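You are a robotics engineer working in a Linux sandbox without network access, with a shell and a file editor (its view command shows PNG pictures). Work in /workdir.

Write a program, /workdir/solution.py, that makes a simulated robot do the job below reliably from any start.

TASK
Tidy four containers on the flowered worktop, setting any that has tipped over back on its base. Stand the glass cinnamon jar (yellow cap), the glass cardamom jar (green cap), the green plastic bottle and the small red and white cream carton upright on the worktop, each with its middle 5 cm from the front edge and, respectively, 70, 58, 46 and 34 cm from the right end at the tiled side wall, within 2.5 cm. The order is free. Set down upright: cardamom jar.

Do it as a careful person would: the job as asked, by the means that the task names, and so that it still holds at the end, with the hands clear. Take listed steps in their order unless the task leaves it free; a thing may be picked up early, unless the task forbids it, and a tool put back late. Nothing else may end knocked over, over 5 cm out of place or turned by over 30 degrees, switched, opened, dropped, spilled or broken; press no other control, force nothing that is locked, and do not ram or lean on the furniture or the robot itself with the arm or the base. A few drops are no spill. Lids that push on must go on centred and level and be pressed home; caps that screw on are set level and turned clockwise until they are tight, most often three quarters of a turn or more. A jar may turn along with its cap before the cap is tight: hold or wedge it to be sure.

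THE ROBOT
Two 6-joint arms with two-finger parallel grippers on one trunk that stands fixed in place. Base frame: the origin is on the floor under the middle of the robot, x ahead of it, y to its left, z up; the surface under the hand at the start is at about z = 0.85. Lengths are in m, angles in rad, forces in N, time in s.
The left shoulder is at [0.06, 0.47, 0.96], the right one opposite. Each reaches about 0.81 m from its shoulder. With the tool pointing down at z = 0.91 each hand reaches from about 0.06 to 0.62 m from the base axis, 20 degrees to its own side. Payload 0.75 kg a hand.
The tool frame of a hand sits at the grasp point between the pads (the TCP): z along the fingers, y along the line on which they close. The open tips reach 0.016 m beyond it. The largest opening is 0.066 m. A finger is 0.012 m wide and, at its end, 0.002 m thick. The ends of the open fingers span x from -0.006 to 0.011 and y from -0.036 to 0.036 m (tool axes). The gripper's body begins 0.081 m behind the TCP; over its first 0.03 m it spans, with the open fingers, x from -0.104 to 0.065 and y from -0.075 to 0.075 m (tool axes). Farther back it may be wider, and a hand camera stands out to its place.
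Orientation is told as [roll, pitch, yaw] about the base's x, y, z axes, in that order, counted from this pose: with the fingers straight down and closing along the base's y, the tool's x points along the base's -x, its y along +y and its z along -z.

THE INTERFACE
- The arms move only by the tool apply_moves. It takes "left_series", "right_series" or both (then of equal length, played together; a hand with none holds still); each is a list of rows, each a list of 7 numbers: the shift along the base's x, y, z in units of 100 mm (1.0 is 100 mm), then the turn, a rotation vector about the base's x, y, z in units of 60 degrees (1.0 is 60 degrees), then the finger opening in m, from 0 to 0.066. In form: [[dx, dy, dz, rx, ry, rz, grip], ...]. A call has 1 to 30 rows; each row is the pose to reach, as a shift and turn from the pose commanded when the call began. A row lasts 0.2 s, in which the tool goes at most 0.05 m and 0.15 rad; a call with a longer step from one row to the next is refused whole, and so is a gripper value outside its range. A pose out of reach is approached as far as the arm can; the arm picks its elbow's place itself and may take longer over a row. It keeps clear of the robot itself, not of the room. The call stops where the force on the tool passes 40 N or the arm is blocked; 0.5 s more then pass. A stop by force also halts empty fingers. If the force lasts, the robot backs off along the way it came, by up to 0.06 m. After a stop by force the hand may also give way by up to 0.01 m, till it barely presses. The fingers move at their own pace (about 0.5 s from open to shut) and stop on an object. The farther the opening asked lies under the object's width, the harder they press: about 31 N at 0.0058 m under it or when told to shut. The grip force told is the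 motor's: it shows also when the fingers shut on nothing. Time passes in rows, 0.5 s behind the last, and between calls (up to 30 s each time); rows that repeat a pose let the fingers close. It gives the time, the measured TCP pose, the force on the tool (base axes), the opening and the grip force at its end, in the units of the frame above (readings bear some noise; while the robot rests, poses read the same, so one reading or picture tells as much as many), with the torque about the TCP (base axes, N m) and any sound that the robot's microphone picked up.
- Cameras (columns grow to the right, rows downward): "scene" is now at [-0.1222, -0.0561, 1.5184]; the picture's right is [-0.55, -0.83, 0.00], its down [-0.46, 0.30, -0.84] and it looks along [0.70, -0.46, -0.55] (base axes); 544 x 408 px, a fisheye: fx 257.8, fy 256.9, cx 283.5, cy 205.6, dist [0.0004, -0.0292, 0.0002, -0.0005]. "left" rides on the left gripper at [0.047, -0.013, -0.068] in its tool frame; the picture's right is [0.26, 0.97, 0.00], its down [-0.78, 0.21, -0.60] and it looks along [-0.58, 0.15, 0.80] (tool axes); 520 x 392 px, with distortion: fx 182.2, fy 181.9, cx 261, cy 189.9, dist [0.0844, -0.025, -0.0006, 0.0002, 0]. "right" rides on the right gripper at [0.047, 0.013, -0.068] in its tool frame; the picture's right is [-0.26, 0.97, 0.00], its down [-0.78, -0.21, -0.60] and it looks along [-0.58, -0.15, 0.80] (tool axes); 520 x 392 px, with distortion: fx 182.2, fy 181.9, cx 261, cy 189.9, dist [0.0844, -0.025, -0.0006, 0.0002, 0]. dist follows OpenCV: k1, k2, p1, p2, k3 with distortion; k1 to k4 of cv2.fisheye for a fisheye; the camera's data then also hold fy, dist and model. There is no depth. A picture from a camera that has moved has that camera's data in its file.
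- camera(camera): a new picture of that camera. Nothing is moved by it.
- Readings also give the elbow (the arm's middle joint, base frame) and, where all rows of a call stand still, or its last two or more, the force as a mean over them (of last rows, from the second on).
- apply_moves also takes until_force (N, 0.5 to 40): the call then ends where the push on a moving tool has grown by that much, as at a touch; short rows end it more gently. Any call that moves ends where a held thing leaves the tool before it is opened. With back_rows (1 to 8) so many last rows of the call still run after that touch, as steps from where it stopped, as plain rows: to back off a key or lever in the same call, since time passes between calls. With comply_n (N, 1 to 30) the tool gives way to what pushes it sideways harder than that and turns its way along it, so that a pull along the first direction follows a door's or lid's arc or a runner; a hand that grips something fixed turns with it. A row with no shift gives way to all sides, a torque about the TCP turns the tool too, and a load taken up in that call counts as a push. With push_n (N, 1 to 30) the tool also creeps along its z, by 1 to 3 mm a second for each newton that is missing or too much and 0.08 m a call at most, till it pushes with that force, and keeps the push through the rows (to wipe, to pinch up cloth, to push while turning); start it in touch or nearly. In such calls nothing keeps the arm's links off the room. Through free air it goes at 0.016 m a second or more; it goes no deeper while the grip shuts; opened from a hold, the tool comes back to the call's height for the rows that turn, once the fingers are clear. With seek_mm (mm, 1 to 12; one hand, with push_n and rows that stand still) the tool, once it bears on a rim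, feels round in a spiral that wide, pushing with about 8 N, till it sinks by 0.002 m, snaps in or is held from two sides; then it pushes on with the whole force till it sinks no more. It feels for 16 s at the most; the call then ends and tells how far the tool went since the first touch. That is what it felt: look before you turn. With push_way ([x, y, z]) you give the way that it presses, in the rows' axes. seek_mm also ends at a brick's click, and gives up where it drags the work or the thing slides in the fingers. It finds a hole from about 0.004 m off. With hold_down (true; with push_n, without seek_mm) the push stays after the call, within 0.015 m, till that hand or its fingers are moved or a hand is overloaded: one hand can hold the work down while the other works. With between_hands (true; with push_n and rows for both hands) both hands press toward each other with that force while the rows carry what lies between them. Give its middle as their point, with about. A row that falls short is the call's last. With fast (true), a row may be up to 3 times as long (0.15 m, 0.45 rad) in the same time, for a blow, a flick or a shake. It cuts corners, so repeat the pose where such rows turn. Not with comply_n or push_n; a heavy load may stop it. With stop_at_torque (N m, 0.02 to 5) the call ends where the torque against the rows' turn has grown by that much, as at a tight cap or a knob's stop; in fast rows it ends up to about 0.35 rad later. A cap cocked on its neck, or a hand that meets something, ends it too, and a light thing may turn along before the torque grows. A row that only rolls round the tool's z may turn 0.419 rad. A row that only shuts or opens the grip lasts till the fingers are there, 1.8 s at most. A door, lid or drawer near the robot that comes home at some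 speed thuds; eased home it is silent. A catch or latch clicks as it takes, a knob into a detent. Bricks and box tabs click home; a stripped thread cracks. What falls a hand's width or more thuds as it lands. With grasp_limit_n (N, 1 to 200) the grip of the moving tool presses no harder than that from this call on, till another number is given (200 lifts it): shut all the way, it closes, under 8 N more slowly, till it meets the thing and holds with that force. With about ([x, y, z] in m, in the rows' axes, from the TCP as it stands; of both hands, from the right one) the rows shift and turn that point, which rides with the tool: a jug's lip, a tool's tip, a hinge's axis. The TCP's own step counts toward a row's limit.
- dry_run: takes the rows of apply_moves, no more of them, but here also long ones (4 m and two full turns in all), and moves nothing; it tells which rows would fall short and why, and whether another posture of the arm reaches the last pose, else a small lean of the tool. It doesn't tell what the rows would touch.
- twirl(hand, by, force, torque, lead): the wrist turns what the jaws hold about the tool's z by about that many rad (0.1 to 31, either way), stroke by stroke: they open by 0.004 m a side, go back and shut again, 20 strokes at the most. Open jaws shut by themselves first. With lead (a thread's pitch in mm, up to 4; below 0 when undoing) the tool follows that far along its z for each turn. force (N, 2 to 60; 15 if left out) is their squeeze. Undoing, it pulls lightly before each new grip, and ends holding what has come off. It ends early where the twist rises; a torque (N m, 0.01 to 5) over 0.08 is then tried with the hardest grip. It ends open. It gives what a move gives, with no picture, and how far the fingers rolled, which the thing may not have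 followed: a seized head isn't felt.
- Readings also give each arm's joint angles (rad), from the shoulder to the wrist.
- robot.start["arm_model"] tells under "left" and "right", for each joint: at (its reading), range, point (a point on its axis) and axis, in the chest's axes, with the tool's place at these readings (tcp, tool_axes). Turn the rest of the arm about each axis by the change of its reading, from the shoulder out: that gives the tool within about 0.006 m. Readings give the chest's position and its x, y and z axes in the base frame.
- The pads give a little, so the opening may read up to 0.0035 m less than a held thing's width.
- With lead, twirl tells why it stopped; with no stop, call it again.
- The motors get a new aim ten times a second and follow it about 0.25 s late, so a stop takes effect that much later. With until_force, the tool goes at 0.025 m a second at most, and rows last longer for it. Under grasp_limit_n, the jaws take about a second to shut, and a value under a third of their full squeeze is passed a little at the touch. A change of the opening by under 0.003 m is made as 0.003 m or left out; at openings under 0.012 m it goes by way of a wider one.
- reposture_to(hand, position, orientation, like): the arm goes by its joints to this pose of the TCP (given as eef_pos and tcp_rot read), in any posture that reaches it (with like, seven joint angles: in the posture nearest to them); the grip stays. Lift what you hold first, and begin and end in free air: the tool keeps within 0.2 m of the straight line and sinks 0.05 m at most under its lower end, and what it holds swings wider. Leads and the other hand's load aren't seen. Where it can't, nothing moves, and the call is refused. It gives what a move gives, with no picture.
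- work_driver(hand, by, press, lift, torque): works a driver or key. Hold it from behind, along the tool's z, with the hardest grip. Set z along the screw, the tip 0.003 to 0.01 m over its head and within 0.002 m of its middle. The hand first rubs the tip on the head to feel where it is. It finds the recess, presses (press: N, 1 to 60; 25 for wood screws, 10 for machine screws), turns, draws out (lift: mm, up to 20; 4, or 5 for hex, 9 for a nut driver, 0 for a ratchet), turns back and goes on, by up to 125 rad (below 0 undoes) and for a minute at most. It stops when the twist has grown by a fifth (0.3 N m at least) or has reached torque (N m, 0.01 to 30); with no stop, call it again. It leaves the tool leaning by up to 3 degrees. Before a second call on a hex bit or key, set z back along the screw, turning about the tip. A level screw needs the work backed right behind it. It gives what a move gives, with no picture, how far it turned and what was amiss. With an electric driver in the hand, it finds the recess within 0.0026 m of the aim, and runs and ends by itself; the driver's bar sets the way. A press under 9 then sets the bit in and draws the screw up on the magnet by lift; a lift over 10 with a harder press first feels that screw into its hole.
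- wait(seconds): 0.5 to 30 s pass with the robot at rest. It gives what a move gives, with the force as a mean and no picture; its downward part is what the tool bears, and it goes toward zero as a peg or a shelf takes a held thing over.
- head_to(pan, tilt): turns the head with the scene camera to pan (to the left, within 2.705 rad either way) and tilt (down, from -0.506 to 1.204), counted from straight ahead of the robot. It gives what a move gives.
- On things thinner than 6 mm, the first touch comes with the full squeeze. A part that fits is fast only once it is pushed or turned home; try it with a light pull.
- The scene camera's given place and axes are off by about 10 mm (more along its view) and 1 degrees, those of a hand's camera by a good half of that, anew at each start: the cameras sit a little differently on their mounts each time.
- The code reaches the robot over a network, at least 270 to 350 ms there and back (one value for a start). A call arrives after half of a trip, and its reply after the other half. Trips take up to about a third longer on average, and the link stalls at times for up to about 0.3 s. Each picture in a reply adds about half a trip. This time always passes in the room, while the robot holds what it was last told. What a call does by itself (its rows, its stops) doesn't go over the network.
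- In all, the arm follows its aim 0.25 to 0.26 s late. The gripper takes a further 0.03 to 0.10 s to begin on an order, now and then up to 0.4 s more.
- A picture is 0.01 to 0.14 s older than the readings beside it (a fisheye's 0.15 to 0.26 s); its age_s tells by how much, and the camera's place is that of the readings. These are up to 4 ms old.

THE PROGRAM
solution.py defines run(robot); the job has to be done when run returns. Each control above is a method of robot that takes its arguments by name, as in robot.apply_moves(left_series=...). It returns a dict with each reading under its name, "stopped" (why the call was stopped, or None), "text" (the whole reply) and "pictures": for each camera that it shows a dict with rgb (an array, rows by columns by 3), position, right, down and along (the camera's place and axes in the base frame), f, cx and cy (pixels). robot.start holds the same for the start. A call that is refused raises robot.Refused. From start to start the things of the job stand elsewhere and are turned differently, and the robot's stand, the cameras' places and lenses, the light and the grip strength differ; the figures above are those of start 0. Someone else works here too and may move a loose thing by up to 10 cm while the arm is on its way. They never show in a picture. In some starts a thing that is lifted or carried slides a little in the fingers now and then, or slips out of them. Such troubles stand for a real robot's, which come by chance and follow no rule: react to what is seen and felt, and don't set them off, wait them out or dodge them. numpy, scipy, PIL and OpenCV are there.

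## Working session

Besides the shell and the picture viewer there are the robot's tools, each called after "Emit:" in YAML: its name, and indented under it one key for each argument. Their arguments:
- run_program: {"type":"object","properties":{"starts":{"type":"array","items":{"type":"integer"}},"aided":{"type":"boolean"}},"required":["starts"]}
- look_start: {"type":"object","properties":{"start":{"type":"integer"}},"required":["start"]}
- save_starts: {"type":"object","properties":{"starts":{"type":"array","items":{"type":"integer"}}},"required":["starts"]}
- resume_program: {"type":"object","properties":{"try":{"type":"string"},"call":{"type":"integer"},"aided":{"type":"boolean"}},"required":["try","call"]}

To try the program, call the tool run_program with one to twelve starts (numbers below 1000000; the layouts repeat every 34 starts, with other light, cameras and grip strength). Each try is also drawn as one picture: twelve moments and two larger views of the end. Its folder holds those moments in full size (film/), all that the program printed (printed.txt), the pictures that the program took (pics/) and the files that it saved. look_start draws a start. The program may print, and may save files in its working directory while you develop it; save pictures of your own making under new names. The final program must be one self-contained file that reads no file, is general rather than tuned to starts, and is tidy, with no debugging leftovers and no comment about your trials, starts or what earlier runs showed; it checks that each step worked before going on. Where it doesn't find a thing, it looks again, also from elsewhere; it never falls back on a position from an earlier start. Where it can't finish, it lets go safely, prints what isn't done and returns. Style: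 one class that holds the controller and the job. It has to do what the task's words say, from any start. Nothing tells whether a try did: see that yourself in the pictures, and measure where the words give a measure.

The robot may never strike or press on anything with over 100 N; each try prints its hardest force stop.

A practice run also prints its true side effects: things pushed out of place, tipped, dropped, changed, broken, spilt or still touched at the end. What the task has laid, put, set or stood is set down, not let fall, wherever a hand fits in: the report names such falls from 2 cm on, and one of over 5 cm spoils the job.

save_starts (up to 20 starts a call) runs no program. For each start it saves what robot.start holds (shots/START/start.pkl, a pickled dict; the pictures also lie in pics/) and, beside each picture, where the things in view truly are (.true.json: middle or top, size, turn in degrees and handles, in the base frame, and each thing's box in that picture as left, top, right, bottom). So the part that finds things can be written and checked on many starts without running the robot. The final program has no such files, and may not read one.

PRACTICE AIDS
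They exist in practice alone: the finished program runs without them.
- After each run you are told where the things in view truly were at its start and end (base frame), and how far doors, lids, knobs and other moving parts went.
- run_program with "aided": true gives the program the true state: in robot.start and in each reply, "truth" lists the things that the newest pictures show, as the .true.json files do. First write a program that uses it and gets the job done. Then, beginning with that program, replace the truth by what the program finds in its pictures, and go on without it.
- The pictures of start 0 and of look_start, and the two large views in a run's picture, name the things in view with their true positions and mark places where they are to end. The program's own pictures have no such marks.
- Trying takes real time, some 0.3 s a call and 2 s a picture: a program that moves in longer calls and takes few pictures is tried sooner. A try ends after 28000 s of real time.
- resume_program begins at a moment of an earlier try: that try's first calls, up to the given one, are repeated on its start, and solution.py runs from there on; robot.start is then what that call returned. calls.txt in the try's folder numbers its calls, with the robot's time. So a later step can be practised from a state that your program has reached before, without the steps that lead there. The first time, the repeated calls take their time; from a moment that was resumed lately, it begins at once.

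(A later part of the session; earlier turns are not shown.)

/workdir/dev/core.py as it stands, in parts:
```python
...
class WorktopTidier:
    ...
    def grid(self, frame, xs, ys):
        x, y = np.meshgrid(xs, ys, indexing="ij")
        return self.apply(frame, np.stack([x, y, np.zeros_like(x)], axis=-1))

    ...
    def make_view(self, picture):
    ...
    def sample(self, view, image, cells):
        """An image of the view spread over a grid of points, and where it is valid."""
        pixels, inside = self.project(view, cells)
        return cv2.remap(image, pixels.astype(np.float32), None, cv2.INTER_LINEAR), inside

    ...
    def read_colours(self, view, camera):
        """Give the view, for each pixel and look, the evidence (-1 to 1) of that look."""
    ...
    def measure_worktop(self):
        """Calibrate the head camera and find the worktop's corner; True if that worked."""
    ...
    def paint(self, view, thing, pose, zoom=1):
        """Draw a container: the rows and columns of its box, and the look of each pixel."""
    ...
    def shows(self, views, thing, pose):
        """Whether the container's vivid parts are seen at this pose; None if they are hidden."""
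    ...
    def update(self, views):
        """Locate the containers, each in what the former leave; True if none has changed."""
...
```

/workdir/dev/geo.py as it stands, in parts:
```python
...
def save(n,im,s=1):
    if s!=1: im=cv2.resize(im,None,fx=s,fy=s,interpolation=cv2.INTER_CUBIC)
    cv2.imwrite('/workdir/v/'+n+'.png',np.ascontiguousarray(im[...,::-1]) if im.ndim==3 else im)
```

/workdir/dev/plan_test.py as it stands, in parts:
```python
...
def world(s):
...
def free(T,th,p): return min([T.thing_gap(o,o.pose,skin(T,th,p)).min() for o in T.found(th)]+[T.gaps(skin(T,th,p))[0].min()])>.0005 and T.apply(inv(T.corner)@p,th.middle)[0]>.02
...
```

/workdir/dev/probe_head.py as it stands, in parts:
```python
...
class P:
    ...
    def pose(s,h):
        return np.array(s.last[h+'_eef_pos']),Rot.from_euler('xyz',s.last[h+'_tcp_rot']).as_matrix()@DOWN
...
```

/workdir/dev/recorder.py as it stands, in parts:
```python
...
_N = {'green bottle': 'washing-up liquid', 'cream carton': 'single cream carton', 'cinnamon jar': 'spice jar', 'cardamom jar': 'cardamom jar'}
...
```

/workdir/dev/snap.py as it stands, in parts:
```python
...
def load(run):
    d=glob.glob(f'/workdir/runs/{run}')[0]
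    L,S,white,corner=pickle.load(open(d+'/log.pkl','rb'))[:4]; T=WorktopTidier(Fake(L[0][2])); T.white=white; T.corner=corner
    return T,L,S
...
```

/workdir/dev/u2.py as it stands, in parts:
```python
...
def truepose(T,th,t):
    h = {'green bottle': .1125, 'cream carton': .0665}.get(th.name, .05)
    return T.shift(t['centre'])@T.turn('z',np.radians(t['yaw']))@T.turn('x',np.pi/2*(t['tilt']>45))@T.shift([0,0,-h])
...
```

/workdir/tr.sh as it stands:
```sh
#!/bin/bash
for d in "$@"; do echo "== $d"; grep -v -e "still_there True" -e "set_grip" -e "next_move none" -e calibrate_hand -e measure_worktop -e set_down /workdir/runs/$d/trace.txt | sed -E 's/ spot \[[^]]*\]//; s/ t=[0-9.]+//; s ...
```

Emit:
run_program:
  starts: [102,1,6,10,14,34]
  aided: true

```text
start 102: the program ran to its end; ended at 570 s after 241 calls; force stops 0; side effects: none; picture: runs/010_start102/film.png
truly, at the start (base frame, m): spice jar middle [0.361, 0.102, 0.872], turned -90.0 degrees; front worktop top [0.345, 0.3, 0.85], turned -90.0 degrees; cardamom jar middle [0.36, -0.052, 0.872], turned -90.0 degrees; washing-up liquid middle [0.366, -0.183, 0.875], turned -97.0 degrees; single cream carton middle [0.351, -0.282, 0.878], turned -118.0 degrees; lid middle [0.294, -0.253, 0.877], turned -118.0 degrees; lid middle [0.317, 0.102, 0.872], turned -90.0 degrees; lid middle [0.315, -0.052, 0.872], turned -90.0 degrees; pitted date middle [0.44, 0.13, 0.858], turned 0.0 degrees; pitted date middle [0.44, -0.04, 0.858], turned 0.0 degrees; pitted date middle [0.521, -0.24, 0.858], turned 4.0 degrees; blender speed dial middle [0.517, 0.271, 0.89], turned to 0.0 degrees (shut 0.0, open 100.0); blender cord middle [0.598, -0.232, 0.863]; blender jar middle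 [0.587, 0.32, 1.068], turned -90.0 degrees; blender lid middle [0.588, 0.319, 1.17], turned -90.0 degrees; lid shutter middle [0.604, 0.324, 1.181], slid to 0.0 (shut 0.0, open 0.014)
truly, at the end (base frame, m): spice jar middle [0.273, 0.081, 0.9], turned -149.0 degrees; front worktop top [0.345, 0.3, 0.85], turned -90.0 degrees; cardamom jar middle [0.272, -0.038, 0.9], turned -152.0 degrees; washing-up liquid middle [0.268, -0.156, 0.963], turned -153.0 degrees; single cream carton middle [0.351, -0.282, 0.878], turned -118.0 degrees; blender lid middle [0.588, 0.319, 1.17], turned -90.0 degrees; lid shutter middle [0.604, 0.324, 1.181], slid to 0.0 (shut 0.0, open 0.014); blender plug middle [0.58, -0.608, 1.02], turned -180.0 degrees; blender jar middle [0.587, 0.32, 1.068], turned -90.0 degrees
truly, parts that move: blender speed dial turns from 0 (shut) to 100 (open) degrees: 0 at the start, 0 to 0 on the way, 0 at the end; lid shutter slides from 0 (shut) to 14 (open) mm: 0 at the start, 0 to 0 on the way, 0 at the end; microwave power dial turns from 0 (shut) to 180 (open) degrees: 180 at the start, 180 to 180 on the way, 180 at the end; microwave timer dial turns from 0 (shut) to 300 (open) degrees: 0 at the start, 0 to 0 on the way, 0 at the end; right cupboard door turns from 0 (shut) to 108 (open) degrees: 0 at the start, 0 to 0 on the way, 0 at the end; microwave door turns from 0 (shut) to 100 (open) degrees: 0 at the start, 0 to 0 on the way, 0 at the end
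Done: the green bottle stands 0.3 cm from its place.
Not done: the cream carton was not found.
Done: the cinnamon jar stands 0.4 cm from its place.
Done: the cardamom jar stands 0.3 cm from its place.

start 1: the program ran to its end; ended at 782 s after 344 calls; force stops 0; side effects: none; picture: runs/010_start1/film.png
truly, at the start (base frame, m): spice jar middle [0.361, 0.102, 0.872], turned -90.0 degrees; front worktop top [0.345, 0.3, 0.85], turned -90.0 degrees; cardamom jar middle [0.36, -0.052, 0.872], turned -90.0 degrees; washing-up liquid middle [0.378, -0.241, 0.875], turned -90.0 degrees; single cream carton middle [0.435, -0.46, 0.916], turned 48.0 degrees; blender jar middle [0.588, 0.319, 1.068], turned -90.0 degrees; blender lid middle [0.588, 0.318, 1.17], turned -90.0 degrees; plastic milk jug middle [0.561, 0.605, 0.925], turned 120.0 degrees; lid shutter middle [0.604, 0.324, 1.181], slid to 0.0 (shut 0.0, open 0.014); pitted date middle [0.521, -0.24, 0.858], turned 0.0 degrees; blender base middle [0.588, 0.319, 0.919], turned -90.0 degrees; blender speed dial middle [0.517, 0.271, 0.89], turned to 0.0 degrees (shut 0.0, open 100.0); blender cord middle [0.598, -0.232, 0.863]; lid middle [0.315, -0.052, 0.872], turned -90.0 degrees; tall glass middle [0.54, 0.73, 0.918], turned -90.0 degrees; pitted date middle [0.44, -0.04, 0.858], turned 0.0 degrees
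truly, at the end (base frame, m): spice jar middle [0.299, 0.082, 0.9], turned 47.0 degrees; front worktop top [0.345, 0.3, 0.85], turned -90.0 degrees; cardamom jar middle [0.29, -0.038, 0.9], turned -156.0 degrees; washing-up liquid middle [0.293, -0.158, 0.962], turned -134.0 degrees; single cream carton middle [0.302, -0.276, 0.916], turned 48.0 degrees; blender lid middle [0.588, 0.318, 1.17], turned -90.0 degrees; lid shutter middle [0.604, 0.324, 1.181], slid to 0.0 (shut 0.0, open 0.014); lid middle [0.302, -0.276, 0.981], turned 48.0 degrees; blender jar middle [0.588, 0.319, 1.068], turned -90.0 degrees; blender plug middle [0.58, -0.608, 1.02], turned 180.0 degrees
truly, parts that move: lid shutter slides from 0 (shut) to 14 (open) mm: 0 at the start, 0 to 0 on the way, 0 at the end; blender speed dial turns from 0 (shut) to 100 (open) degrees: 0 at the start, 0 to 0 on the way, 0 at the end; microwave power dial turns from 0 (shut) to 180 (open) degrees: 180 at the start, 180 to 180 on the way, 180 at the end; microwave timer dial turns from 0 (shut) to 300 (open) degrees: 0 at the start, 0 to 0 on the way, 0 at the end; microwave door turns from 0 (shut) to 100 (open) degrees: 0 at the start, 0 to 0 on the way, 0 at the end; right cupboard door turns from 0 (shut) to 108 (open) degrees: 0 at the start, 0 to 0 on the way, 0 at the end; narrow cupboard door turns from 0 (shut) to 108 (open) degrees: 0 at the start, 0 to 0 on the way, 0 at the end
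Done: the green bottle stands 0.4 cm from its place.
Done: the cream carton stands 0.5 cm from its place.
Done: the cinnamon jar stands 0.1 cm from its place.
Done: the cardamom jar stands 0.8 cm from its place.

start 6: the program ran to its end; ended at 452 s after 196 calls; force stops 0; side effects: none; picture: runs/010_start6/film.png
truly, at the start (base frame, m): spice jar middle [0.411, 0.102, 0.872], turned -90.0 degrees; front worktop top [0.395, 0.3, 0.85], turned -90.0 degrees; cardamom jar middle [0.41, -0.052, 0.872], turned -90.0 degrees; washing-up liquid middle [0.428, -0.241, 0.875], turned -90.0 degrees; single cream carton middle [0.491, -0.466, 0.916], turned -141.0 degrees; lid middle [0.365, -0.052, 0.872], turned -90.0 degrees; blender lid middle [0.638, 0.318, 1.17], turned -90.0 degrees; lid shutter middle [0.654, 0.324, 1.181], slid to 0.0 (shut 0.0, open 0.014); blender jar middle [0.638, 0.319, 1.068], turned -90.0 degrees; plastic milk jug middle [0.611, 0.605, 0.925], turned 120.0 degrees; pitted date middle [0.49, -0.04, 0.858], turned 0.0 degrees; blender speed dial middle [0.567, 0.271, 0.89], turned to 0.0 degrees (shut 0.0, open 100.0); blender base middle [0.638, 0.319, 0.919], turned -90.0 degrees; lid middle [0.367, 0.102, 0.872], turned -90.0 degrees
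truly, at the end (base frame, m): spice jar middle [0.321, 0.084, 0.9], turned -134.0 degrees; front worktop top [0.395, 0.3, 0.85], turned -90.0 degrees; cardamom jar middle [0.323, -0.041, 0.9], turned -175.0 degrees; washing-up liquid middle [0.316, -0.157, 0.963], turned -137.0 degrees; single cream carton middle [0.324, -0.281, 0.916], turned -141.0 degrees; blender lid middle [0.638, 0.318, 1.17], turned -90.0 degrees; lid middle [0.324, -0.281, 0.981], turned -141.0 degrees; lid shutter middle [0.654, 0.324, 1.181], slid to 0.0 (shut 0.0, open 0.014)
truly, parts that move: lid shutter slides from 0 (shut) to 14 (open) mm: 0 at the start, 0 to 0 on the way, 0 at the end; blender speed dial turns from 0 (shut) to 100 (open) degrees: 0 at the start, 0 to 0 on the way, 0 at the end; microwave power dial turns from 0 (shut) to 180 (open) degrees: 180 at the start, 180 to 180 on the way, 180 at the end; microwave timer dial turns from 0 (shut) to 300 (open) degrees: 0 at the start, 0 to 0 on the way, 0 at the end; right cupboard door turns from 0 (shut) to 108 (open) degrees: 0 at the start, 0 to 0 on the way, 0 at the end; microwave door turns from 0 (shut) to 100 (open) degrees: 0 at the start, 0 to 0 on the way, 0 at the end; narrow cupboard door turns from 0 (shut) to 108 (open) degrees: 0 at the start, 0 to 0 on the way, 0 at the end
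Done: the green bottle stands 0.4 cm from its place.
Done: the cream carton stands 0.5 cm from its place.
Done: the cinnamon jar stands 0.3 cm from its place.
Done: the cardamom jar stands 0.4 cm from its place.

start 10: the program ran to its end; ended at 514 s after 225 calls; force stops 0; side effects: none; picture: runs/010_start10/film.png
truly, at the start (base frame, m): spice jar middle [0.411, 0.102, 0.872], turned -90.0 degrees; front worktop top [0.395, 0.3, 0.85], turned -90.0 degrees; cardamom jar middle [0.41, -0.052, 0.872], turned -90.0 degrees; washing-up liquid middle [0.428, -0.241, 0.875], turned -90.0 degrees; single cream carton middle [0.466, -0.309, 0.916], turned 3.0 degrees; lid middle [0.466, -0.309, 0.981], turned 3.0 degrees; lid middle [0.365, -0.052, 0.872], turned -90.0 degrees; lid middle [0.367, 0.102, 0.872], turned -90.0 degrees; pitted date middle [0.49, -0.04, 0.858], turned 0.0 degrees; pitted date middle [0.49, 0.13, 0.858], turned 0.0 degrees; pitted date middle [0.571, -0.24, 0.858], turned 0.0 degrees; blender cord middle [0.648, -0.232, 0.863]; blender plug middle [0.63, -0.608, 1.02], turned 180.0 degrees; blender speed dial middle [0.567, 0.271, 0.89], turned to 0.0 degrees (shut 0.0, open 100.0); microwave power dial middle [0.773, -0.301, 1.034], turned to 180.0 degrees (shut 0.0, open 180.0); microwave timer dial middle [0.773, -0.301, 0.942], turned to 0.0 degrees (shut 0.0, open 300.0)
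truly, at the end (base frame, m): spice jar middle [0.323, 0.083, 0.9], turned -86.0 degrees; front worktop top [0.395, 0.3, 0.85], turned -90.0 degrees; cardamom jar middle [0.321, -0.039, 0.9], turned -153.0 degrees; washing-up liquid middle [0.315, -0.158, 0.963], turned -130.0 degrees; single cream carton middle [0.323, -0.277, 0.916], turned 3.0 degrees; blender lid middle [0.638, 0.318, 1.17], turned -90.0 degrees; lid middle [0.323, -0.277, 0.981], turned 3.0 degrees; lid shutter middle [0.654, 0.324, 1.181], slid to 0.0 (shut 0.0, open 0.014)
truly, parts that move: blender speed dial turns from 0 (shut) to 100 (open) degrees: 0 at the start, 0 to 0 on the way, 0 at the end; microwave power dial turns from 0 (shut) to 180 (open) degrees: 180 at the start, 180 to 180 on the way, 180 at the end; microwave timer dial turns from 0 (shut) to 300 (open) degrees: 0 at the start, 0 to 0 on the way, 0 at the end; lid shutter slides from 0 (shut) to 14 (open) mm: 0 at the start, 0 to 0 on the way, 0 at the end; right cupboard door turns from 0 (shut) to 108 (open) degrees: 0 at the start, 0 to 0 on the way, 0 at the end; microwave door turns from 0 (shut) to 100 (open) degrees: 0 at the start, 0 to 0 on the way, 0 at the end; narrow cupboard door turns from 0 (shut) to 108 (open) degrees: 0 at the start, 0 to 0 on the way, 0 at the end
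Done: the green bottle stands 0.4 cm from its place.
Done: the cream carton stands 0.3 cm from its place.
Done: the cinnamon jar stands 0.5 cm from its place.
Done: the cardamom jar stands 0.1 cm from its place.

start 14: the program ran to its end; ended at 496 s after 218 calls; force stops 0; side effects: none; picture: runs/010_start14/film.png
truly, at the start (base frame, m): spice jar middle [0.411, 0.052, 0.872], turned -90.0 degrees; front worktop top [0.395, 0.25, 0.85], turned -90.0 degrees; cardamom jar middle [0.41, -0.102, 0.872], turned -90.0 degrees; washing-up liquid middle [0.428, -0.291, 0.875], turned -90.0 degrees; single cream carton middle [0.48, -0.436, 0.916], turned -113.0 degrees; lid middle [0.48, -0.436, 0.981], turned -113.0 degrees; lid middle [0.367, 0.052, 0.872], turned -90.0 degrees; lid middle [0.365, -0.102, 0.872], turned -90.0 degrees; pitted date middle [0.49, 0.08, 0.858], turned 0.0 degrees; pitted date middle [0.571, -0.29, 0.858], turned 0.0 degrees; pitted date middle [0.49, -0.09, 0.858], turned 0.0 degrees; blender cord middle [0.648, -0.282, 0.863]; blender speed dial middle [0.567, 0.221, 0.89], turned to 0.0 degrees (shut 0.0, open 100.0); microwave power dial middle [0.773, -0.351, 1.034], turned to 180.0 degrees (shut 0.0, open 180.0); blender plug middle [0.63, -0.658, 1.02], turned -180.0 degrees; blender jar middle [0.637, 0.27, 1.068], turned -90.0 degrees
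truly, at the end (base frame, m): spice jar middle [0.319, 0.031, 0.9], turned -119.0 degrees; front worktop top [0.395, 0.25, 0.85], turned -90.0 degrees; cardamom jar middle [0.321, -0.092, 0.9], turned -177.0 degrees; washing-up liquid middle [0.318, -0.209, 0.962], turned -140.0 degrees; single cream carton middle [0.317, -0.326, 0.916], turned -113.0 degrees; lid middle [0.317, -0.326, 0.981], turned -113.0 degrees; blender lid middle [0.638, 0.269, 1.17], turned -90.0 degrees; lid shutter middle [0.654, 0.274, 1.181], slid to 0.0 (shut 0.0, open 0.014)
truly, parts that move: blender speed dial turns from 0 (shut) to 100 (open) degrees: 0 at the start, 0 to 0 on the way, 0 at the end; microwave power dial turns from 0 (shut) to 180 (open) degrees: 180 at the start, 180 to 180 on the way, 180 at the end; lid shutter slides from 0 (shut) to 14 (open) mm: 0 at the start, 0 to 0 on the way, 0 at the end; microwave timer dial turns from 0 (shut) to 300 (open) degrees: 0 at the start, 0 to 0 on the way, 0 at the end; right cupboard door turns from 0 (shut) to 108 (open) degrees: 0 at the start, 0 to 0 on the way, 0 at the end; microwave door turns from 0 (shut) to 100 (open) degrees: 0 at the start, 0 to 0 on the way, 0 at the end; narrow cupboard door turns from 0 (shut) to 108 (open) degrees: 0 at the start, 0 to 0 on the way, 0 at the end
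Done: the green bottle stands 0.2 cm from its place.
Done: the cream carton stands 0.4 cm from its place.
Done: the cinnamon jar stands 0.0 cm from its place.
Done: the cardamom jar stands 0.3 cm from its place.

start 34: the program ran to its end; ended at 655 s after 284 calls; force stops 0; side effects: none; picture: runs/010_start34/film.png
truly, at the start (base frame, m): spice jar middle [0.361, 0.102, 0.872], turned -90.0 degrees; front worktop top [0.345, 0.3, 0.85], turned -90.0 degrees; cardamom jar middle [0.36, -0.052, 0.872], turned -90.0 degrees; washing-up liquid middle [0.366, -0.183, 0.875], turned -97.0 degrees; single cream carton middle [0.351, -0.282, 0.878], turned -118.0 degrees; lid middle [0.294, -0.253, 0.877], turned -118.0 degrees; lid middle [0.317, 0.102, 0.872], turned -90.0 degrees; lid middle [0.315, -0.052, 0.872], turned -90.0 degrees; pitted date middle [0.44, 0.13, 0.858], turned 0.0 degrees; pitted date middle [0.44, -0.04, 0.858], turned 0.0 degrees; pitted date middle [0.521, -0.24, 0.858], turned 4.0 degrees; blender cord middle [0.598, -0.232, 0.863]; blender speed dial middle [0.517, 0.271, 0.89], turned to 0.0 degrees (shut 0.0, open 100.0); blender jar middle [0.587, 0.32, 1.068], turned -90.0 degrees; microwave power dial middle [0.723, -0.301, 1.034], turned to 180.0 degrees (shut 0.0, open 180.0); blender lid middle [0.588, 0.319, 1.17], turned -90.0 degrees
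truly, at the end (base frame, m): spice jar middle [0.269, 0.08, 0.9], turned -105.0 degrees; front worktop top [0.345, 0.3, 0.85], turned -90.0 degrees; cardamom jar middle [0.271, -0.038, 0.9], turned -152.0 degrees; washing-up liquid middle [0.269, -0.157, 0.963], turned -132.0 degrees; single cream carton middle [0.418, -0.224, 0.878], turned 147.0 degrees; blender lid middle [0.588, 0.319, 1.17], turned -90.0 degrees; lid shutter middle [0.604, 0.324, 1.181], slid to 0.0 (shut 0.0, open 0.014); blender plug middle [0.58, -0.608, 1.02], turned -180.0 degrees; blender jar middle [0.587, 0.32, 1.068], turned -90.0 degrees
truly, parts that move: blender speed dial turns from 0 (shut) to 100 (open) degrees: 0 at the start, 0 to 0 on the way, 0 at the end; microwave power dial turns from 0 (shut) to 180 (open) degrees: 180 at the start, 180 to 180 on the way, 180 at the end; lid shutter slides from 0 (shut) to 14 (open) mm: 0 at the start, 0 to 0 on the way, 0 at the end; microwave timer dial turns from 0 (shut) to 300 (open) degrees: 0 at the start, 0 to 0 on the way, 0 at the end; right cupboard door turns from 0 (shut) to 108 (open) degrees: 0 at the start, 0 to 0 on the way, 0 at the end; microwave door turns from 0 (shut) to 100 (open) degrees: 0 at the start, 0 to 0 on the way, 0 at the end; narrow cupboard door turns from 0 (shut) to 108 (open) degrees: 0 at the start, 0 to 0 on the way, 0 at the end
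Done: the green bottle stands 0.2 cm from its place.
Not done: the cream carton was not found.
Done: the cinnamon jar stands 0.1 cm from its place.
Done: the cardamom jar stands 0.0 cm from its place.
```

```bash
cd /workdir; grep measure_worktop runs/0{09,10}*/trace.txt | cut -c6-110; grep calibrate runs/010_start1/trace.txt; ./tr.sh 010_start102 010_start34 010_start1
```

```text
009_start102/trace.txt:[12] measure_worktop True [220, -617] 0 mount [6, 1, 7, 0, 0, -12] cpu 3
009_start103/trace.txt:[12] measure_worktop True [221, -619] 0 mount [5, -3, 10, -4, 0, -14] cpu 3
009_start104/trace.txt:[12] measure_worktop True [221, -618] 0 mount [3, 0, -2, -11, -16, -4] cpu 3
009_start106/trace.txt:[12] measure_worktop True [222, -668] 2 mount [5, 1, -20, 9, -4, 9] cpu 3
009_start107/trace.txt:[12] measure_worktop True [221, -618] 0 mount [-9, -3, 4, 17, 4, -10] cpu 3
009_start108/trace.txt:[12] measure_worktop True [269, -618] 0 mount [7, 8, 12, -13, 13, -3] cpu 3
009_start112/trace.txt:[12] measure_worktop True [269, -618] 0 mount [-2, 6, 13, -18, 14, 4] cpu 3
009_start124/trace.txt:[12] measure_worktop True [221, -619] 0 mount [3, -9, 3, 18, -8, 2] cpu 3
010_start1/trace.txt:[12] measure_worktop True [246, -617] 0 mount [3, 2, -9, -23, 1, -9] cpu 4
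010_start10/trace.txt:[12] measure_worktop True [270, -618] 0 mount [-3, -5, -5, -13, 21, -15] cpu 4
010_start102/trace.txt:[12] measure_worktop True [220, -617] 0 mount [6, 1, 7, 0, 0, -12] cpu 3
010_start14/trace.txt:[12] measure_worktop True [269, -669] 0 mount [-2, -9, 1, -1, 7, 4] cpu 4
010_start34/trace.txt:[12] measure_worktop True [220, -618] 0 mount [1, -6, 15, 1, -1, 12] cpu 4
010_start6/trace.txt:[12] measure_worktop True [271, -619] 0 mount [7, -1, -10, 14, 5, -4] cpu 4
[26] calibrate_hand right [0.95, 0.93, 0.94, 0.92] resid 0.7 mm 3 mrad cpu 2
[39] calibrate_hand left [0.96, 0.92, 0.94, 0.94] resid 1.4 mm 4 mrad 
== 010_start102
[41] survey green [366,-180,875] y-98 t90 (err [0,3,0] y-1 t90) e19 | cream [351,-282,878] y-118 t90 (err [0,0,0] y-0 t91) e7 | cinnamon [361,103,871] y-91 t90 (err [0,1,-1] y-1 t90) e6 | cardamom [36
[41] >> cinnamon jar left cost 0.35  lean 45 
[58] check_hold cinnamon [265,84,905] y-74 t2 (err [-2,-2,1] y76 t1) e26 e6 at [0,6,60] lean 46 w 0.041 
[69] survey cinnamon [274,82,900] y0 t0 (err [1,1,0] y-31 t0) e7 
[69] >> cardamom jar right cost 0.63  lean 45 
[90] check_hold cardamom [266,-36,907] y-120 t2 (err [-3,4,3] y32 t1) e56 e7 at [0,3,62] lean 46 w 0.0421 
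[102] survey cardamom [272,-38,900] y30 t0 (err [0,0,0] y2 t0) e6 
[102] STAGE lay
[102] >> green bottle right cost 2.88 LAY lean 90 
[120] check_hold green [419,-121,880] y-135 t89 (err [1,2,1] y1 t88) e82 e6 at [0,5,205] lean 89 w 0.0293 
[132] survey green [424,-120,875] y-135 t90 (err [1,0,0] y1 t90) e19 
[132] >> green bottle right cost 2.76  lean 85 
[150] check_hold green [264,-150,965] y-150 t7 (err [1,1,-1] y4 t7) e39 e30 at [0,0,200] lean 77 w 0.0277 
[154] check_hold green [269,-157,975] y-151 t0 (err [0,1,-1] y3 t1) e48 e25 at [0,0,200] lean 77 w 0.0277 
[175] look_around right only 3 
[189] survey green [268,-154,962] y-153 t0 (err [0,2,-1] y0 t0) e23 | cream carton None - cpu 7
[201] look_around right only 3 
[215] survey cream carton None - cpu 7
[227] look_around right only 3 
[241] survey cream carton None - cpu 7
[241] end t 569.0 cpu 58
== 010_start34
[40] survey green [366,-180,875] y-99 t90 (err [0,3,0] y-2 t90) e20 | cream [351,-281,878] y-119 t90 (err [0,1,0] y-1 t91) e8 | cinnamon [361,103,871] y-90 t90 (err [0,1,-1] y-0 t90) e7 | cardamom [36
[40] STAGE lay
[40] >> cinnamon jar left cost 1.00 LAY lean 90 
[57] check_hold cinnamon [391,103,881] y19 t90 (err [1,1,0] y-3 t91) e32 e3 at [0,5,59] lean 90 w 0.0409 cpu 3
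[66] survey cinnamon [395,105,871] y18 t90 (err [2,2,-1] y-1 t90) e3 
[66] >> cinnamon jar left cost 0.68 LAY lean 90 cpu 11
[82] check_hold cinnamon [351,203,884] y-32 t89 (err [1,0,0] y7 t87) e27 e4 at [0,1,59] lean 90 w 0.0397 
[91] survey cinnamon [358,199,871] y-32 t90 (err [0,2,-1] y1 t90) e5 
[91] >> cinnamon jar left cost 0.42  lean 45 
[107] check_hold cinnamon [271,84,911] y-17 t1 (err [0,1,-2] y88 t0) e166 e7 at [0,3,62] lean 44 w 0.0415 
[118] survey cinnamon [270,80,900] y30 t0 (err [1,0,0] y-45 t0) e8 
[118] >> cardamom jar right cost 0.48  lean 45 
[134] check_hold cardamom [270,-39,905] y-119 t1 (err [0,2,-2] y32 t2) e123 e7 at [0,4,59] lean 45 w 0.0418 
[144] survey cardamom [269,-38,900] y29 t0 (err [-2,0,0] y1 t0) e7 
[144] >> green bottle right cost 1.07  lean 45 
[160] check_hold green [262,-151,965] y-128 t9 (err [1,1,-2] y4 t9) e2 e32 at [0,4,205] lean 36 w 0.0301 
[164] check_hold green [270,-160,976] y-127 t0 (err [1,1,-2] y5 t1) e1 e26 at [0,4,205] lean 36 w 0.0301 
[174] survey green [268,-156,962] y46 t0 (err [-1,1,0] y-2 t0) e24 
[174] STAGE lay
[174] >> cream carton right cost 0.93 LAY lean 90 
[190] check_hold cream [414,-226,883] y148 t88 (err [-2,0,0] y1 t86) e48 e1 at [-1,7,90] lean 87 w 0.0536 cpu 2
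[201] survey cream [418,-223,878] y147 t90 (err [0,1,0] y0 t91) e1 
[201] >> cream carton right cost 0.92  lean 75 
[206] still_there False cream [418,-223,878] y147 t90 (err [0,1,0] y0 t91) e32 e1 
[206] pick FAILED 
[218] look_around right only 3 
[232] survey cream carton None - cpu 8
[244] look_around right only 3 
[258] survey cream carton None - cpu 8
[270] look_around right only 3 
[284] survey cream carton None - cpu 6
[284] end t 654.2 cpu 77
== 010_start1
[40] survey green [377,-241,875] y-90 t90 (err [-1,0,0] y-0 t90) e21 | cream [435,-460,916] y54 t0 (err [0,0,0] y6 t0) e7 | cinnamon [359,102,871] y-91 t90 (err [-2,0,-1] y-1 t90) e6 | cardamom [359,-
[40] >> cinnamon jar left cost 1.26  lean 45 cpu 3
[54] STAGE drop at 7 tilt 57
[55] check_hold lost 
[55] carry FAILED 
[85] survey cinnamon [340,38,871] y-91 t90 (err [-2,1,-1] y179 t90) e5 cpu 10
[85] >> cinnamon jar left cost 1.29  open 0.050 lean 45 
[103] check_hold cinnamon [294,84,906] y-59 t1 (err [-2,0,-1] y74 t2) e89 e3 at [1,6,59] lean 45 w 0.041 
[113] survey cinnamon [296,83,900] y27 t0 (err [-3,1,0] y-20 t0) e8 
[113] >> cardamom jar right cost 0.66  lean 45 
[131] check_hold cardamom [291,-36,906] y-119 t1 (err [-5,4,3] y35 t1) e45 e6 at [0,3,60] lean 46 w 0.0421 
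[143] survey cardamom [301,-42,900] y-123 t0 (err [-2,0,0] y32 t0) e6 
[143] >> green bottle right cost 0.71  lean 45 
[152] still_there False green [380,-240,875] y-90 t90 (err [-14,63,0] y-5 t90) e-20 e-19 
[152] pick FAILED 
[182] survey green [393,-303,875] y-86 t90 (err [-1,0,0] y-1 t90) e19 cpu 10
[182] >> green bottle right cost 1.31  lean 65 
[197] STAGE drop at 12 tilt 20
[198] check_hold lost 
[198] carry FAILED 
[198] reach False off [-24,22,-78] z 1.0566 F [-6.6,-1.3,-1.7] 
[228] survey green [357,-168,875] y-130 t90 (err [-1,2,0] y-0 t90) e19 cpu 11
[228] >> cardamom jar right cost 0.18 ASIDE lean 20 cpu 15
[247] check_hold cardamom [382,-37,929] y2 t1 (err [2,-3,12] y-24 t1) e160 e3 at [-4,-2,45] lean 20 w 0.0421 cpu 3
[258] survey cardamom [374,-35,900] y30 t0 (err [-2,0,0] y5 t0) e5 
[258] >> green bottle right cost 0.42  lean 45 
[274] check_hold green [292,-158,967] y-131 t3 (err [-2,2,0] y3 t5) e167 e27 at [0,1,206] lean 42 w 0.0302 
[284] survey green [292,-157,962] y-137 t0 (err [-1,1,1] y-3 t0) e23 
[284] >> cardamom jar left cost 0.28  lean 20 
[302] check_hold cardamom [300,-38,905] y30 t3 (err [6,-3,-4] y5 t1) e35 e0 at [-1,5,61] lean 22 w 0.0421 
[315] survey cardamom [288,-38,900] y29 t0 (err [-2,0,0] y5 t0) e6 
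[315] >> cream carton right cost 0.17  lean 0 
[330] check_hold cream [309,-290,917] y46 t25 (err [0,-2,-2] y-0 t25) e164 e7 at [0,0,104] lean 24 w 0.0536 
[334] check_hold cream [297,-279,914] y47 t5 (err [-2,-1,-4] y-1 t4) e137 e8 at [0,5,119] lean 20 w 0.0533 
[344] survey cream [301,-275,916] y52 t0 (err [-1,1,0] y4 t0) e10 
[344] end t 781.6 cpu 93
```

```bash
cd /workdir/dev; cat snap.py; cat u1.py; sed -n 1,30p u2.py
```

```text
"snap.py RUN call[h|s] ... : overlays of what the program believed"
import sys,glob
from u1 import *
def load(run):
    d=glob.glob(f'/workdir/runs/{run}')[0]
    L,S,white,corner=pickle.load(open(d+'/log.pkl','rb'))[:4]; T=WorktopTidier(Fake(L[0][2])); T.white=white; T.corner=corner
    return T,L,S
if __name__=='__main__':
    T,L,S=load(sys.argv[1]); ims=[]
    for a in sys.argv[2:]:
        if '_' in a: T,L,S=load(a); continue
        for n,tag,v,poses in S:
            if n==int(a.rstrip('hs')) and (a[-1] not in 'hs' or v.fisheye==(a[-1]=='s')):
                if v.fisheye:
                    u=(T.project(v,T.apply(T.corner,[.16,.45,.04]))[0]*2).astype(int); im=overlay(T,v,poses,2)[u[1]-196:u[1]+196,u[0]-260:u[0]+260]
                else: im=overlay(T,v,poses,1)
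                im=np.ascontiguousarray(im); cv2.putText(im,f'{n} {tag}',(3,14),0,.5,(255,255,0),1); ims.append(im)
    c=min(3,len(ims))
    while len(ims)%c: ims.append(ims[0]*0)
    save('a',np.vstack([np.hstack(ims[i:i+c]) for i in range(0,len(ims),c)]))
import pickle,time,sys,numpy as np,cv2
from core import *
from geo import save
class Fake:
    Refused=KeyError
    def __init__(s,start): s.start=start; s.q=[]
    def head_to(s,**k): pass
    def camera(s,camera): return s.q.pop(0)
def overlay(T,v,poses=None,z=1):
    im=cv2.resize((255*(v.rgb/255)**.75).astype(np.uint8),None,fx=z,fy=z,interpolation=cv2.INTER_CUBIC)
    for th,p in zip(T.things,poses or [t.pose for t in T.things]):
        if p is None: continue
        r,c,l=T.paint(v,th,p,z); r0=r[0,0]*z+z-(r[:,0]==r[0,0]).sum(); c0=c[0]*z+z-(c==c[0]).sum()
        for k in np.unique(l)[1:]:
            cs,_=cv2.findContours((l==k).astype(np.uint8),cv2.RETR_LIST,cv2.CHAIN_APPROX_NONE,offset=(int(c0),int(r0)))
            for cc in cs: im[cc[::2,0,1],cc[::2,0,0]]=(255,0,255)
    cs,_=cv2.findContours(cv2.resize(v.free.astype(np.uint8),None,fx=z,fy=z),cv2.RETR_LIST,cv2.CHAIN_APPROX_NONE); cv2.drawContours(im,cs,-1,(0,255,255),1)
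    return im
if __name__=='__main__':
  exec(open('recorder.py').read())
  ims=[]
  for s in (3,11,20,34):
    L=pickle.load(open(f'../runs/004_start{s}/log.pkl','rb')); R=Fake(L[0][2]); T=WorktopTidier(R)
    R.truth={t['name']:t for n,k,o in L for t in o['truth']}
    S=[o for n,k,o in L[1:] if 'scene' in o['pictures']]; R.q=S[1:]+S[:1]*2; T.state=L[3][2]
    t=time.time(); print(s,T.measure_worktop(),T.corner[:2,3].round(4),T.corner[1,0].round(4),time.time()-t)
    t=time.time(); v=T.scene_view(); T.update([v]); T.map_cloth(v); print(time.time()-t)
    for th in T.things: print('  ',_desc(T,R,th),np.round(T.support([v],th,th.pose),1))
    ims.append(overlay(T,v,z=3)[330:780,560:1340])
    for arm in T.arms:
        P=[(L[i-1][2],T.make_view(o['pictures'][arm.side])) for i,(n,k,o) in enumerate(L) if i and arm.side in o['pictures']][:12]
        T.state=P[0][0]; arm.mount=T.fit_hand_mount(arm,[arm.camera.rgb,P[0][1].rgb,P[1][1].rgb]); t=time.time(); res=[]
        for st,p in P:
            T.state=st; n=len(arm.sightings); hv=T.hand_view(arm,p); res.append(len(arm.sightings)-n)
        print('  ',arm.side,res,_mm(arm.error),(time.time()-t)/len(P))
    t=time.time(); m=T.next_move(); print(m.thing.name,m.arm.side,m.cost,time.time()-t)
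  save('a',np.vstack([np.hstack(ims[:2]),np.hstack(ims[2:])]))
from u1 import *
exec(open('recorder.py').read())
import os
def truepose(T,th,t):
    h = {'green bottle': .1125, 'cream carton': .0665}.get(th.name, .05)
    return T.shift(t['centre'])@T.turn('z',np.radians(t['yaw']))@T.turn('x',np.pi/2*(t['tilt']>45))@T.shift([0,0,-h])
def load(s):
    L=pickle.load(open(f'../runs/004_start{s}/log.pkl','rb')); R=Fake(L[0][2]); T=WorktopTidier(R)
    R.truth={t['name']:t for n,k,o in L for t in o['truth']}
    S=[o for n,k,o in L[1:] if 'scene' in o['pictures']]; R.q=S[1:]+S[:1]*2; T.state=L[3][2]
    T.measure_worktop(); v=T.scene_view()
    return L,R,T,v
def crop(T,v,th,p,z,half):
    im=overlay(T,v,[p if t is th else None for t in T.things],z); u=(T.project(v,T.apply(p,th.middle))[0]*z).astype(int)
    im=cv2.copyMakeBorder(im,half,half,half,half,0); u=np.clip(u,0,np.array(v.rgb.shape[1::-1])*z); return im[u[1]:u[1]+2*half,u[0]:u[0]+2*half]
if __name__=='__main__':
  ims=[]
  for s in (34,11):
    L,R,T,v=load(s)
    for th in T.things: th.pose=truepose(T,th,R.truth[_N[th.name]])
    T.map_cloth(v); th=T.things[1]; p=T.refine([v],th,th.pose); print(T.support([v],th,th.pose),T.support([v],th,p),T.shows([v],th,p),_mm(T.difference(p,th.pose)))
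    for P in T.guesses(v,th):
        m=[T.support([v],th,p) for p in P]; k=np.argmax(m); print(P[k][:3,3].round(3),np.round(max(m),1))
    row=[crop(T,v,th,th.pose,6,190)]
    for arm in T.arms:
        P=[(L[i-1][2],T.make_view(o['pictures'][arm.side])) for i,(n,k,o) in enumerate(L) if i and arm.side in o['pictures']]
        T.state=P[0][0]; arm.mount=T.fit_hand_mount(arm,[arm.camera.rgb,P[0][1].rgb,P[1][1].rgb]); V=[]
        al=T.align; ag=[]
        def f(*a): o=al(*a); ag.append(round(float(o[1]),2)); return o
        T.align=f
```

```bash
cd /workdir/dev; cat > e1.py <<'E'
from snap import *
import os
H={}
for d in sorted(glob.glob('../runs/0*/log.pkl')):
    run=d.split('/')[2]; s=int(run.split('start')[1])
    if run<'007' or s in H: continue
    T,L,S=load(run); P=[o for n,k,o in L[1:14] if n=='camera']
    T.robot.q=list(P); T.corner=None; T.measure_worktop()
    H[s]=(L[0][2],P,T.head_mount,[v for n,tag,v,p in S if tag=='look' and n<45])
pickle.dump(H,open('heads.pkl','wb')); print(list(H))
E
python3 e1.py; cat > e2.py <<'E'
from plan_test import *
H=pickle.load(open('heads.pkl','rb')); rows=[]
for s,(st,P,mount,looks) in H.items():
    T=world(s%34); v=T.make_view(P[-1]['pictures']['scene']); v.pose=v.pose@mount
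    xs=np.arange(-.07,.06,.001); im,_=T.sample(v,v.rgb,T.grid(T.corner,xs,np.arange(.25,.9,.002))); m=np.median(im,axis=1)
    print(s,'G',m[40:105:4,1].astype(int),'B',m[40:70:4,2].astype(int),int(np.percentile(m[:,2],90)))
    if s in (1,103,10,102):
        h=looks[0]; rows.append(np.hstack([im,np.tile(m[:,None],(1,30,1)).astype(np.uint8)]+[T.sample(h,h.rgb*h.free[...,None],T.grid(T.corner,xs,np.arange(.25,.9,.002)))[0] for h in (looks[2],looks[-1])])[::-1])
save('a',np.vstack(rows))
E
python3 e2.py && cp ../v/a.png ../v/b.png && python3 snap.py 010_start102 175 189s 010_start34 206
```

```text
Traceback (most recent call last):
  File "/workdir/dev/e1.py", line 8, in <module>
    T.robot.q=list(P); T.corner=None; T.measure_worktop()
                                      ~~~~~~~~~~~~~~~~~^^
  File "/workdir/dev/core.py", line 352, in measure_worktop
    views.append(self.photo("scene"))
                 ~~~~~~~~~~^^^^^^^^^
  File "/workdir/dev/core.py", line 246, in photo
    return self.make_view(self.robot.camera(camera=camera)["pictures"][camera])
                          ~~~~~~~~~~~~~~~~~^^^^^^^^^^^^^^^
  File "/workdir/dev/u1.py", line 8, in camera
    def camera(s,camera): return s.q.pop(0)
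                                 ~~~~~~~^^^
IndexError: pop from empty list
Traceback (most recent call last):
  File "/workdir/dev/e2.py", line 2, in <module>
    H=pickle.load(open('heads.pkl','rb')); rows=[]
                  ~~~~^^^^^^^^^^^^^^^^^^
FileNotFoundError: [Errno 2] No such file or directory: 'heads.pkl'
```

```bash
cd /workdir/dev; sed -i "s/P=\[o for n,k,o in L\[1:14\] if n=='camera'\]/P=[o for n,k,o in L[1:20] if n=='camera' and 'scene' in o['pictures']][:5]/; s/run<'007'/run<'008'/" e1.py; python3 e1.py && python3 e2.py && cp ../v/a.png ../v/b.png && python3 snap.py 010_start102 175 189s 010_start34 206
```

```text
[11, 20, 34, 68, 102, 103, 104, 106, 107, 108, 112, 124, 1, 10, 14, 6]
11 G [ 45  48  60  66  64  68  70  73  94 107 107 106 105 104 103 103 103] B [31 37 53 61 60 64 64 66] 97
20 G [ 67  76  94  99  94 103 104 111 141 154 151 151 151 150 150 150 150] B [ 50  64  89  97  93 101 100 104] 143
34 G [ 49  49  53  57  57  60  63  75 106 113 111 110 109 109 108 109 107] B [36 38 45 54 55 58 61 72] 105
68 G [ 62  62  65  71  71  72  75  86 128 149 149 148 146 145 144 145 145] B [49 51 60 71 73 75 76 87] 147
102 G [ 51  51  54  56  57  61  63  73 102 117 117 116 115 115 114 114 114] B [37 38 45 51 54 57 59 68] 107
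103 G [ 58  57  62  68  71  75  78  86 120 140 138 138 137 135 135 135 136] B [45 46 54 67 72 75 77 84] 134
104 G [ 55  55  56  54  53  56  57  75 105 114 113 112 112 111 110 110 110] B [42 44 49 52 52 55 56 71] 107
106 G [ 72  72  74  74  74  76  77  87 127 145 142 141 140 139 138 138 138] B [53 56 63 70 71 73 73 81] 134
107 G [ 47  47  49  52  56  60  65  71 100 111 110 110 109 108 108 108 109] B [34 35 40 47 52 56 59 65] 100
108 G [ 56  68  80  78  76  81  80  94 115 116 115 115 114 113 113 114 113] B [45 63 80 79 76 80 78 91] 113
112 G [ 68  81  97 100 101 108 109 124 151 155 154 153 153 152 151 152 152] B [ 51  69  90  94  94 100  99 111] 140
124 G [ 68  68  69  71  72  76  79  85 123 151 150 148 148 147 146 147 147] B [50 50 56 63 69 72 75 78] 140
1 G [ 48  49  55  58  61  66  68  94 131 136 133 133 132 131 130 131 131] B [36 39 49 55 58 62 63 86] 124
10 G [ 52  57  72  78  76  83  84  89 114 122 121 121 120 120 119 120 119] B [39 48 68 79 77 84 83 85] 115
14 G [ 78  87 102 104 103 111 111 129 155 159 156 156 155 154 154 154 153] B [ 60  75  96 102 100 107 105 120] 148
6 G [ 55  59  73  77  74  83  83  87 115 129 128 127 127 126 126 126 126] B [43 50 70 78 75 83 81 85] 126
```

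View /workdir/v/b.png

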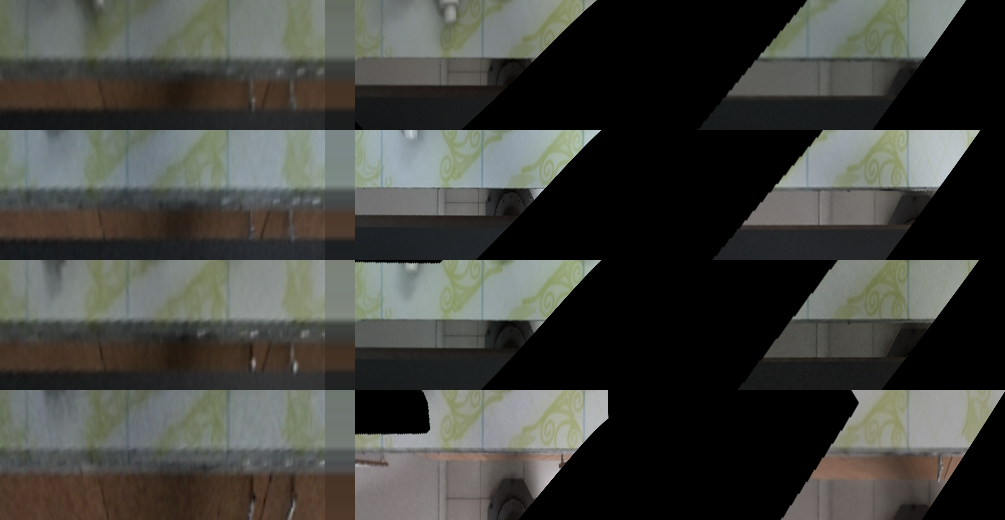

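View /workdir/v/a.png

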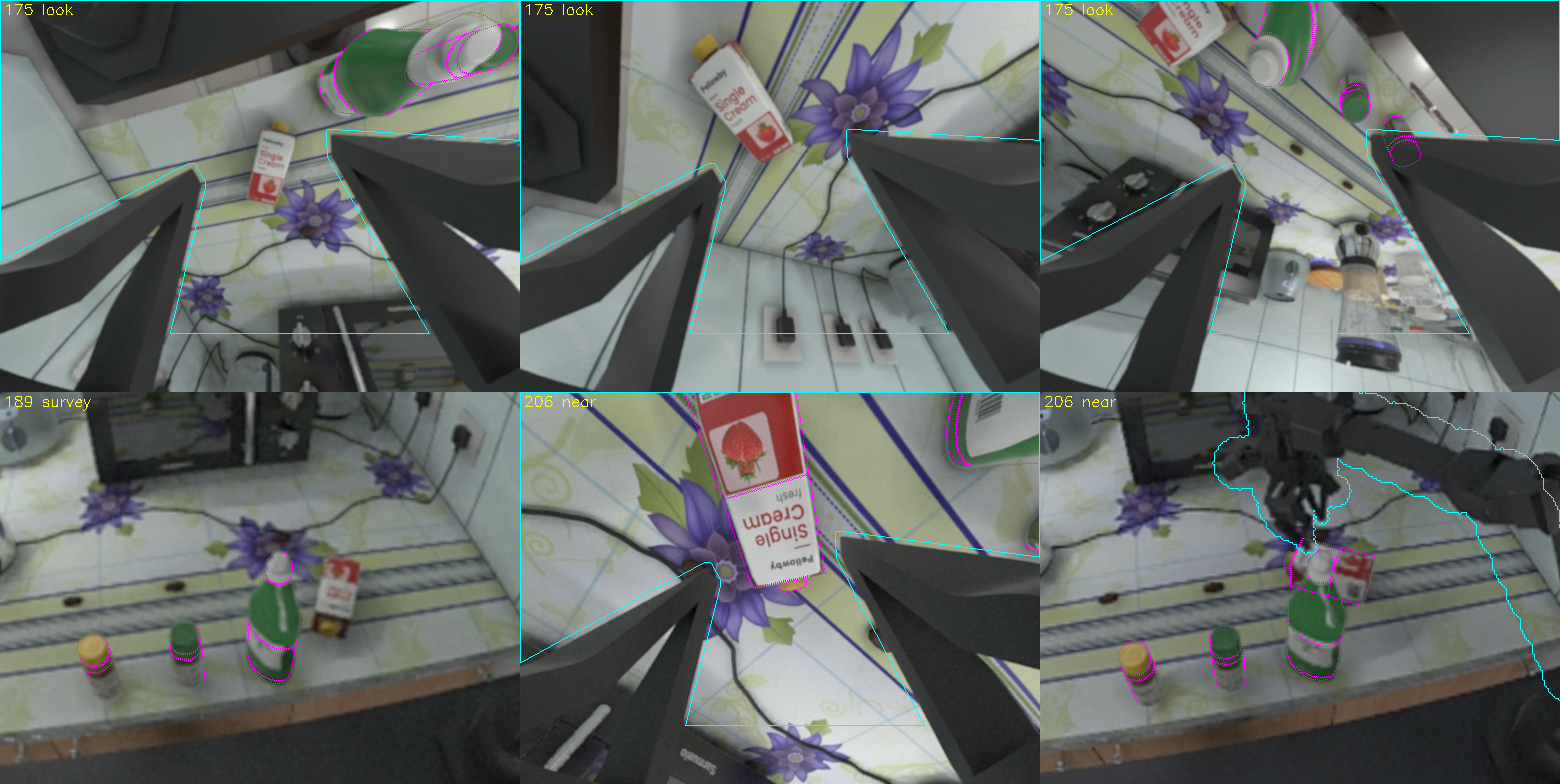

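```bash
cd /workdir/dev; cat > e3.py <<'E'
from snap import *
from u2 import truepose
exec(open('recorder.py').read())
def views(run,calls):
    T,L,S=load(run); T.cells=None
    tr={}
    for n,k,o in L[:max(calls)+1]:
        if o.get('pictures'): tr.update({t['name']:t for t in o.get('truth') or []})
    return T,tr,[T.read_colours(v,'scene' if v.fisheye else 'right' if v.pose[1,3]<0 else 'left') for n,tag,v,p in S if n in calls]
if __name__=='__main__':
  for run,calls in (('010_start102',(175,189)),('010_start34',(206,)),('010_start34',(218,232))):
    T,tr,V=views(run,calls); th=T.things[1]; p=truepose(T,th,tr[_N[th.name]]); print(run,calls,T.shows(V,th,p),T.white)
    for v in V:
        r,c,l=T.paint(v,th,p,v.zoom); out=[]
        for k in np.unique(l)[1:]:
            w=(l==k)/v.zoom**2; out.append(f"{T.LOOKS[k]} {(w*v.evidence[r,c,l]).sum():.1f}/{(w*v.area[r,c]).sum():.1f}"+(f" {np.median(v.rgb[r,c][l==k],axis=0).astype(int)}" if T.VIVID[k] else ''))
        print('  ',v.fisheye,*out,sep=' | ')
E
python3 e3.py
```

```text
010_start102 (175, 189) False {'scene': array([120., 126., 118.]), 'right': array([130., 138., 130.]), 'left': array([150., 161., 147.])}
   | False | yellow 1.2/5.0 [97 84 39] | red -3.2/4.0 [97 83 79] | clear 0.0/2.1 | printed 21.6/36.8 | lettered 0.9/51.7
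   | False | yellow 2.1/5.5 [111  96  32] | red -0.8/1.4 [84 75 71] | clear 0.0/2.1 | printed 23.3/45.4 | lettered 0.8/73.1
   | False | yellow 0.6/0.6 [100  81  29] | red -3.5/7.0 [59 48 40] | clear 0.0/0.9 | printed 21.6/40.4 | lettered 0.6/40.2
   | True | yellow 1.3/2.5 [59 51 22] | red -1.3/5.7 [40 33 26] | clear 0.0/0.6 | printed 4.9/8.3 | lettered 0.2/11.0
010_start34 (206,) False {'scene': array([112., 119., 115.]), 'right': array([127., 134., 129.]), 'left': array([161., 171., 168.])}
   | False | yellow 0.9/3.0 [145 118  69] | red -0.7/0.9 [185 185 184] | printed 33.2/60.6 | lettered -2.0/76.1
   | True | yellow -0.9/1.0 [71 60 50] | red -0.0/0.2 [49 43 43] | clear 0.0/0.0 | printed 4.5/17.3 | lettered -2.8/16.4
010_start34 (218, 232) False {'scene': array([112., 119., 115.]), 'right': array([127., 134., 129.]), 'left': array([161., 171., 168.])}
   | False | yellow -0.1/0.1 [46 42 37] | red -0.2/0.2 [37 38 38] | printed 24.0/50.9 | lettered -1.7/36.3
   | False | yellow 1.3/3.8 [134 107  59] | red -0.7/1.1 [154 148 139] | printed 29.4/58.5 | lettered -1.9/70.7
   | False | yellow -0.5/2.6 [115  91  57] | red -0.1/0.7 [75 59 55] | printed 20.7/58.1 | lettered -1.4/54.5
   | True | yellow -0.9/1.0 [77 61 53] | red -0.1/0.3 [80 68 59] | clear 0.0/0.0 | printed 4.7/17.3 | lettered -3.0/18.1
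```

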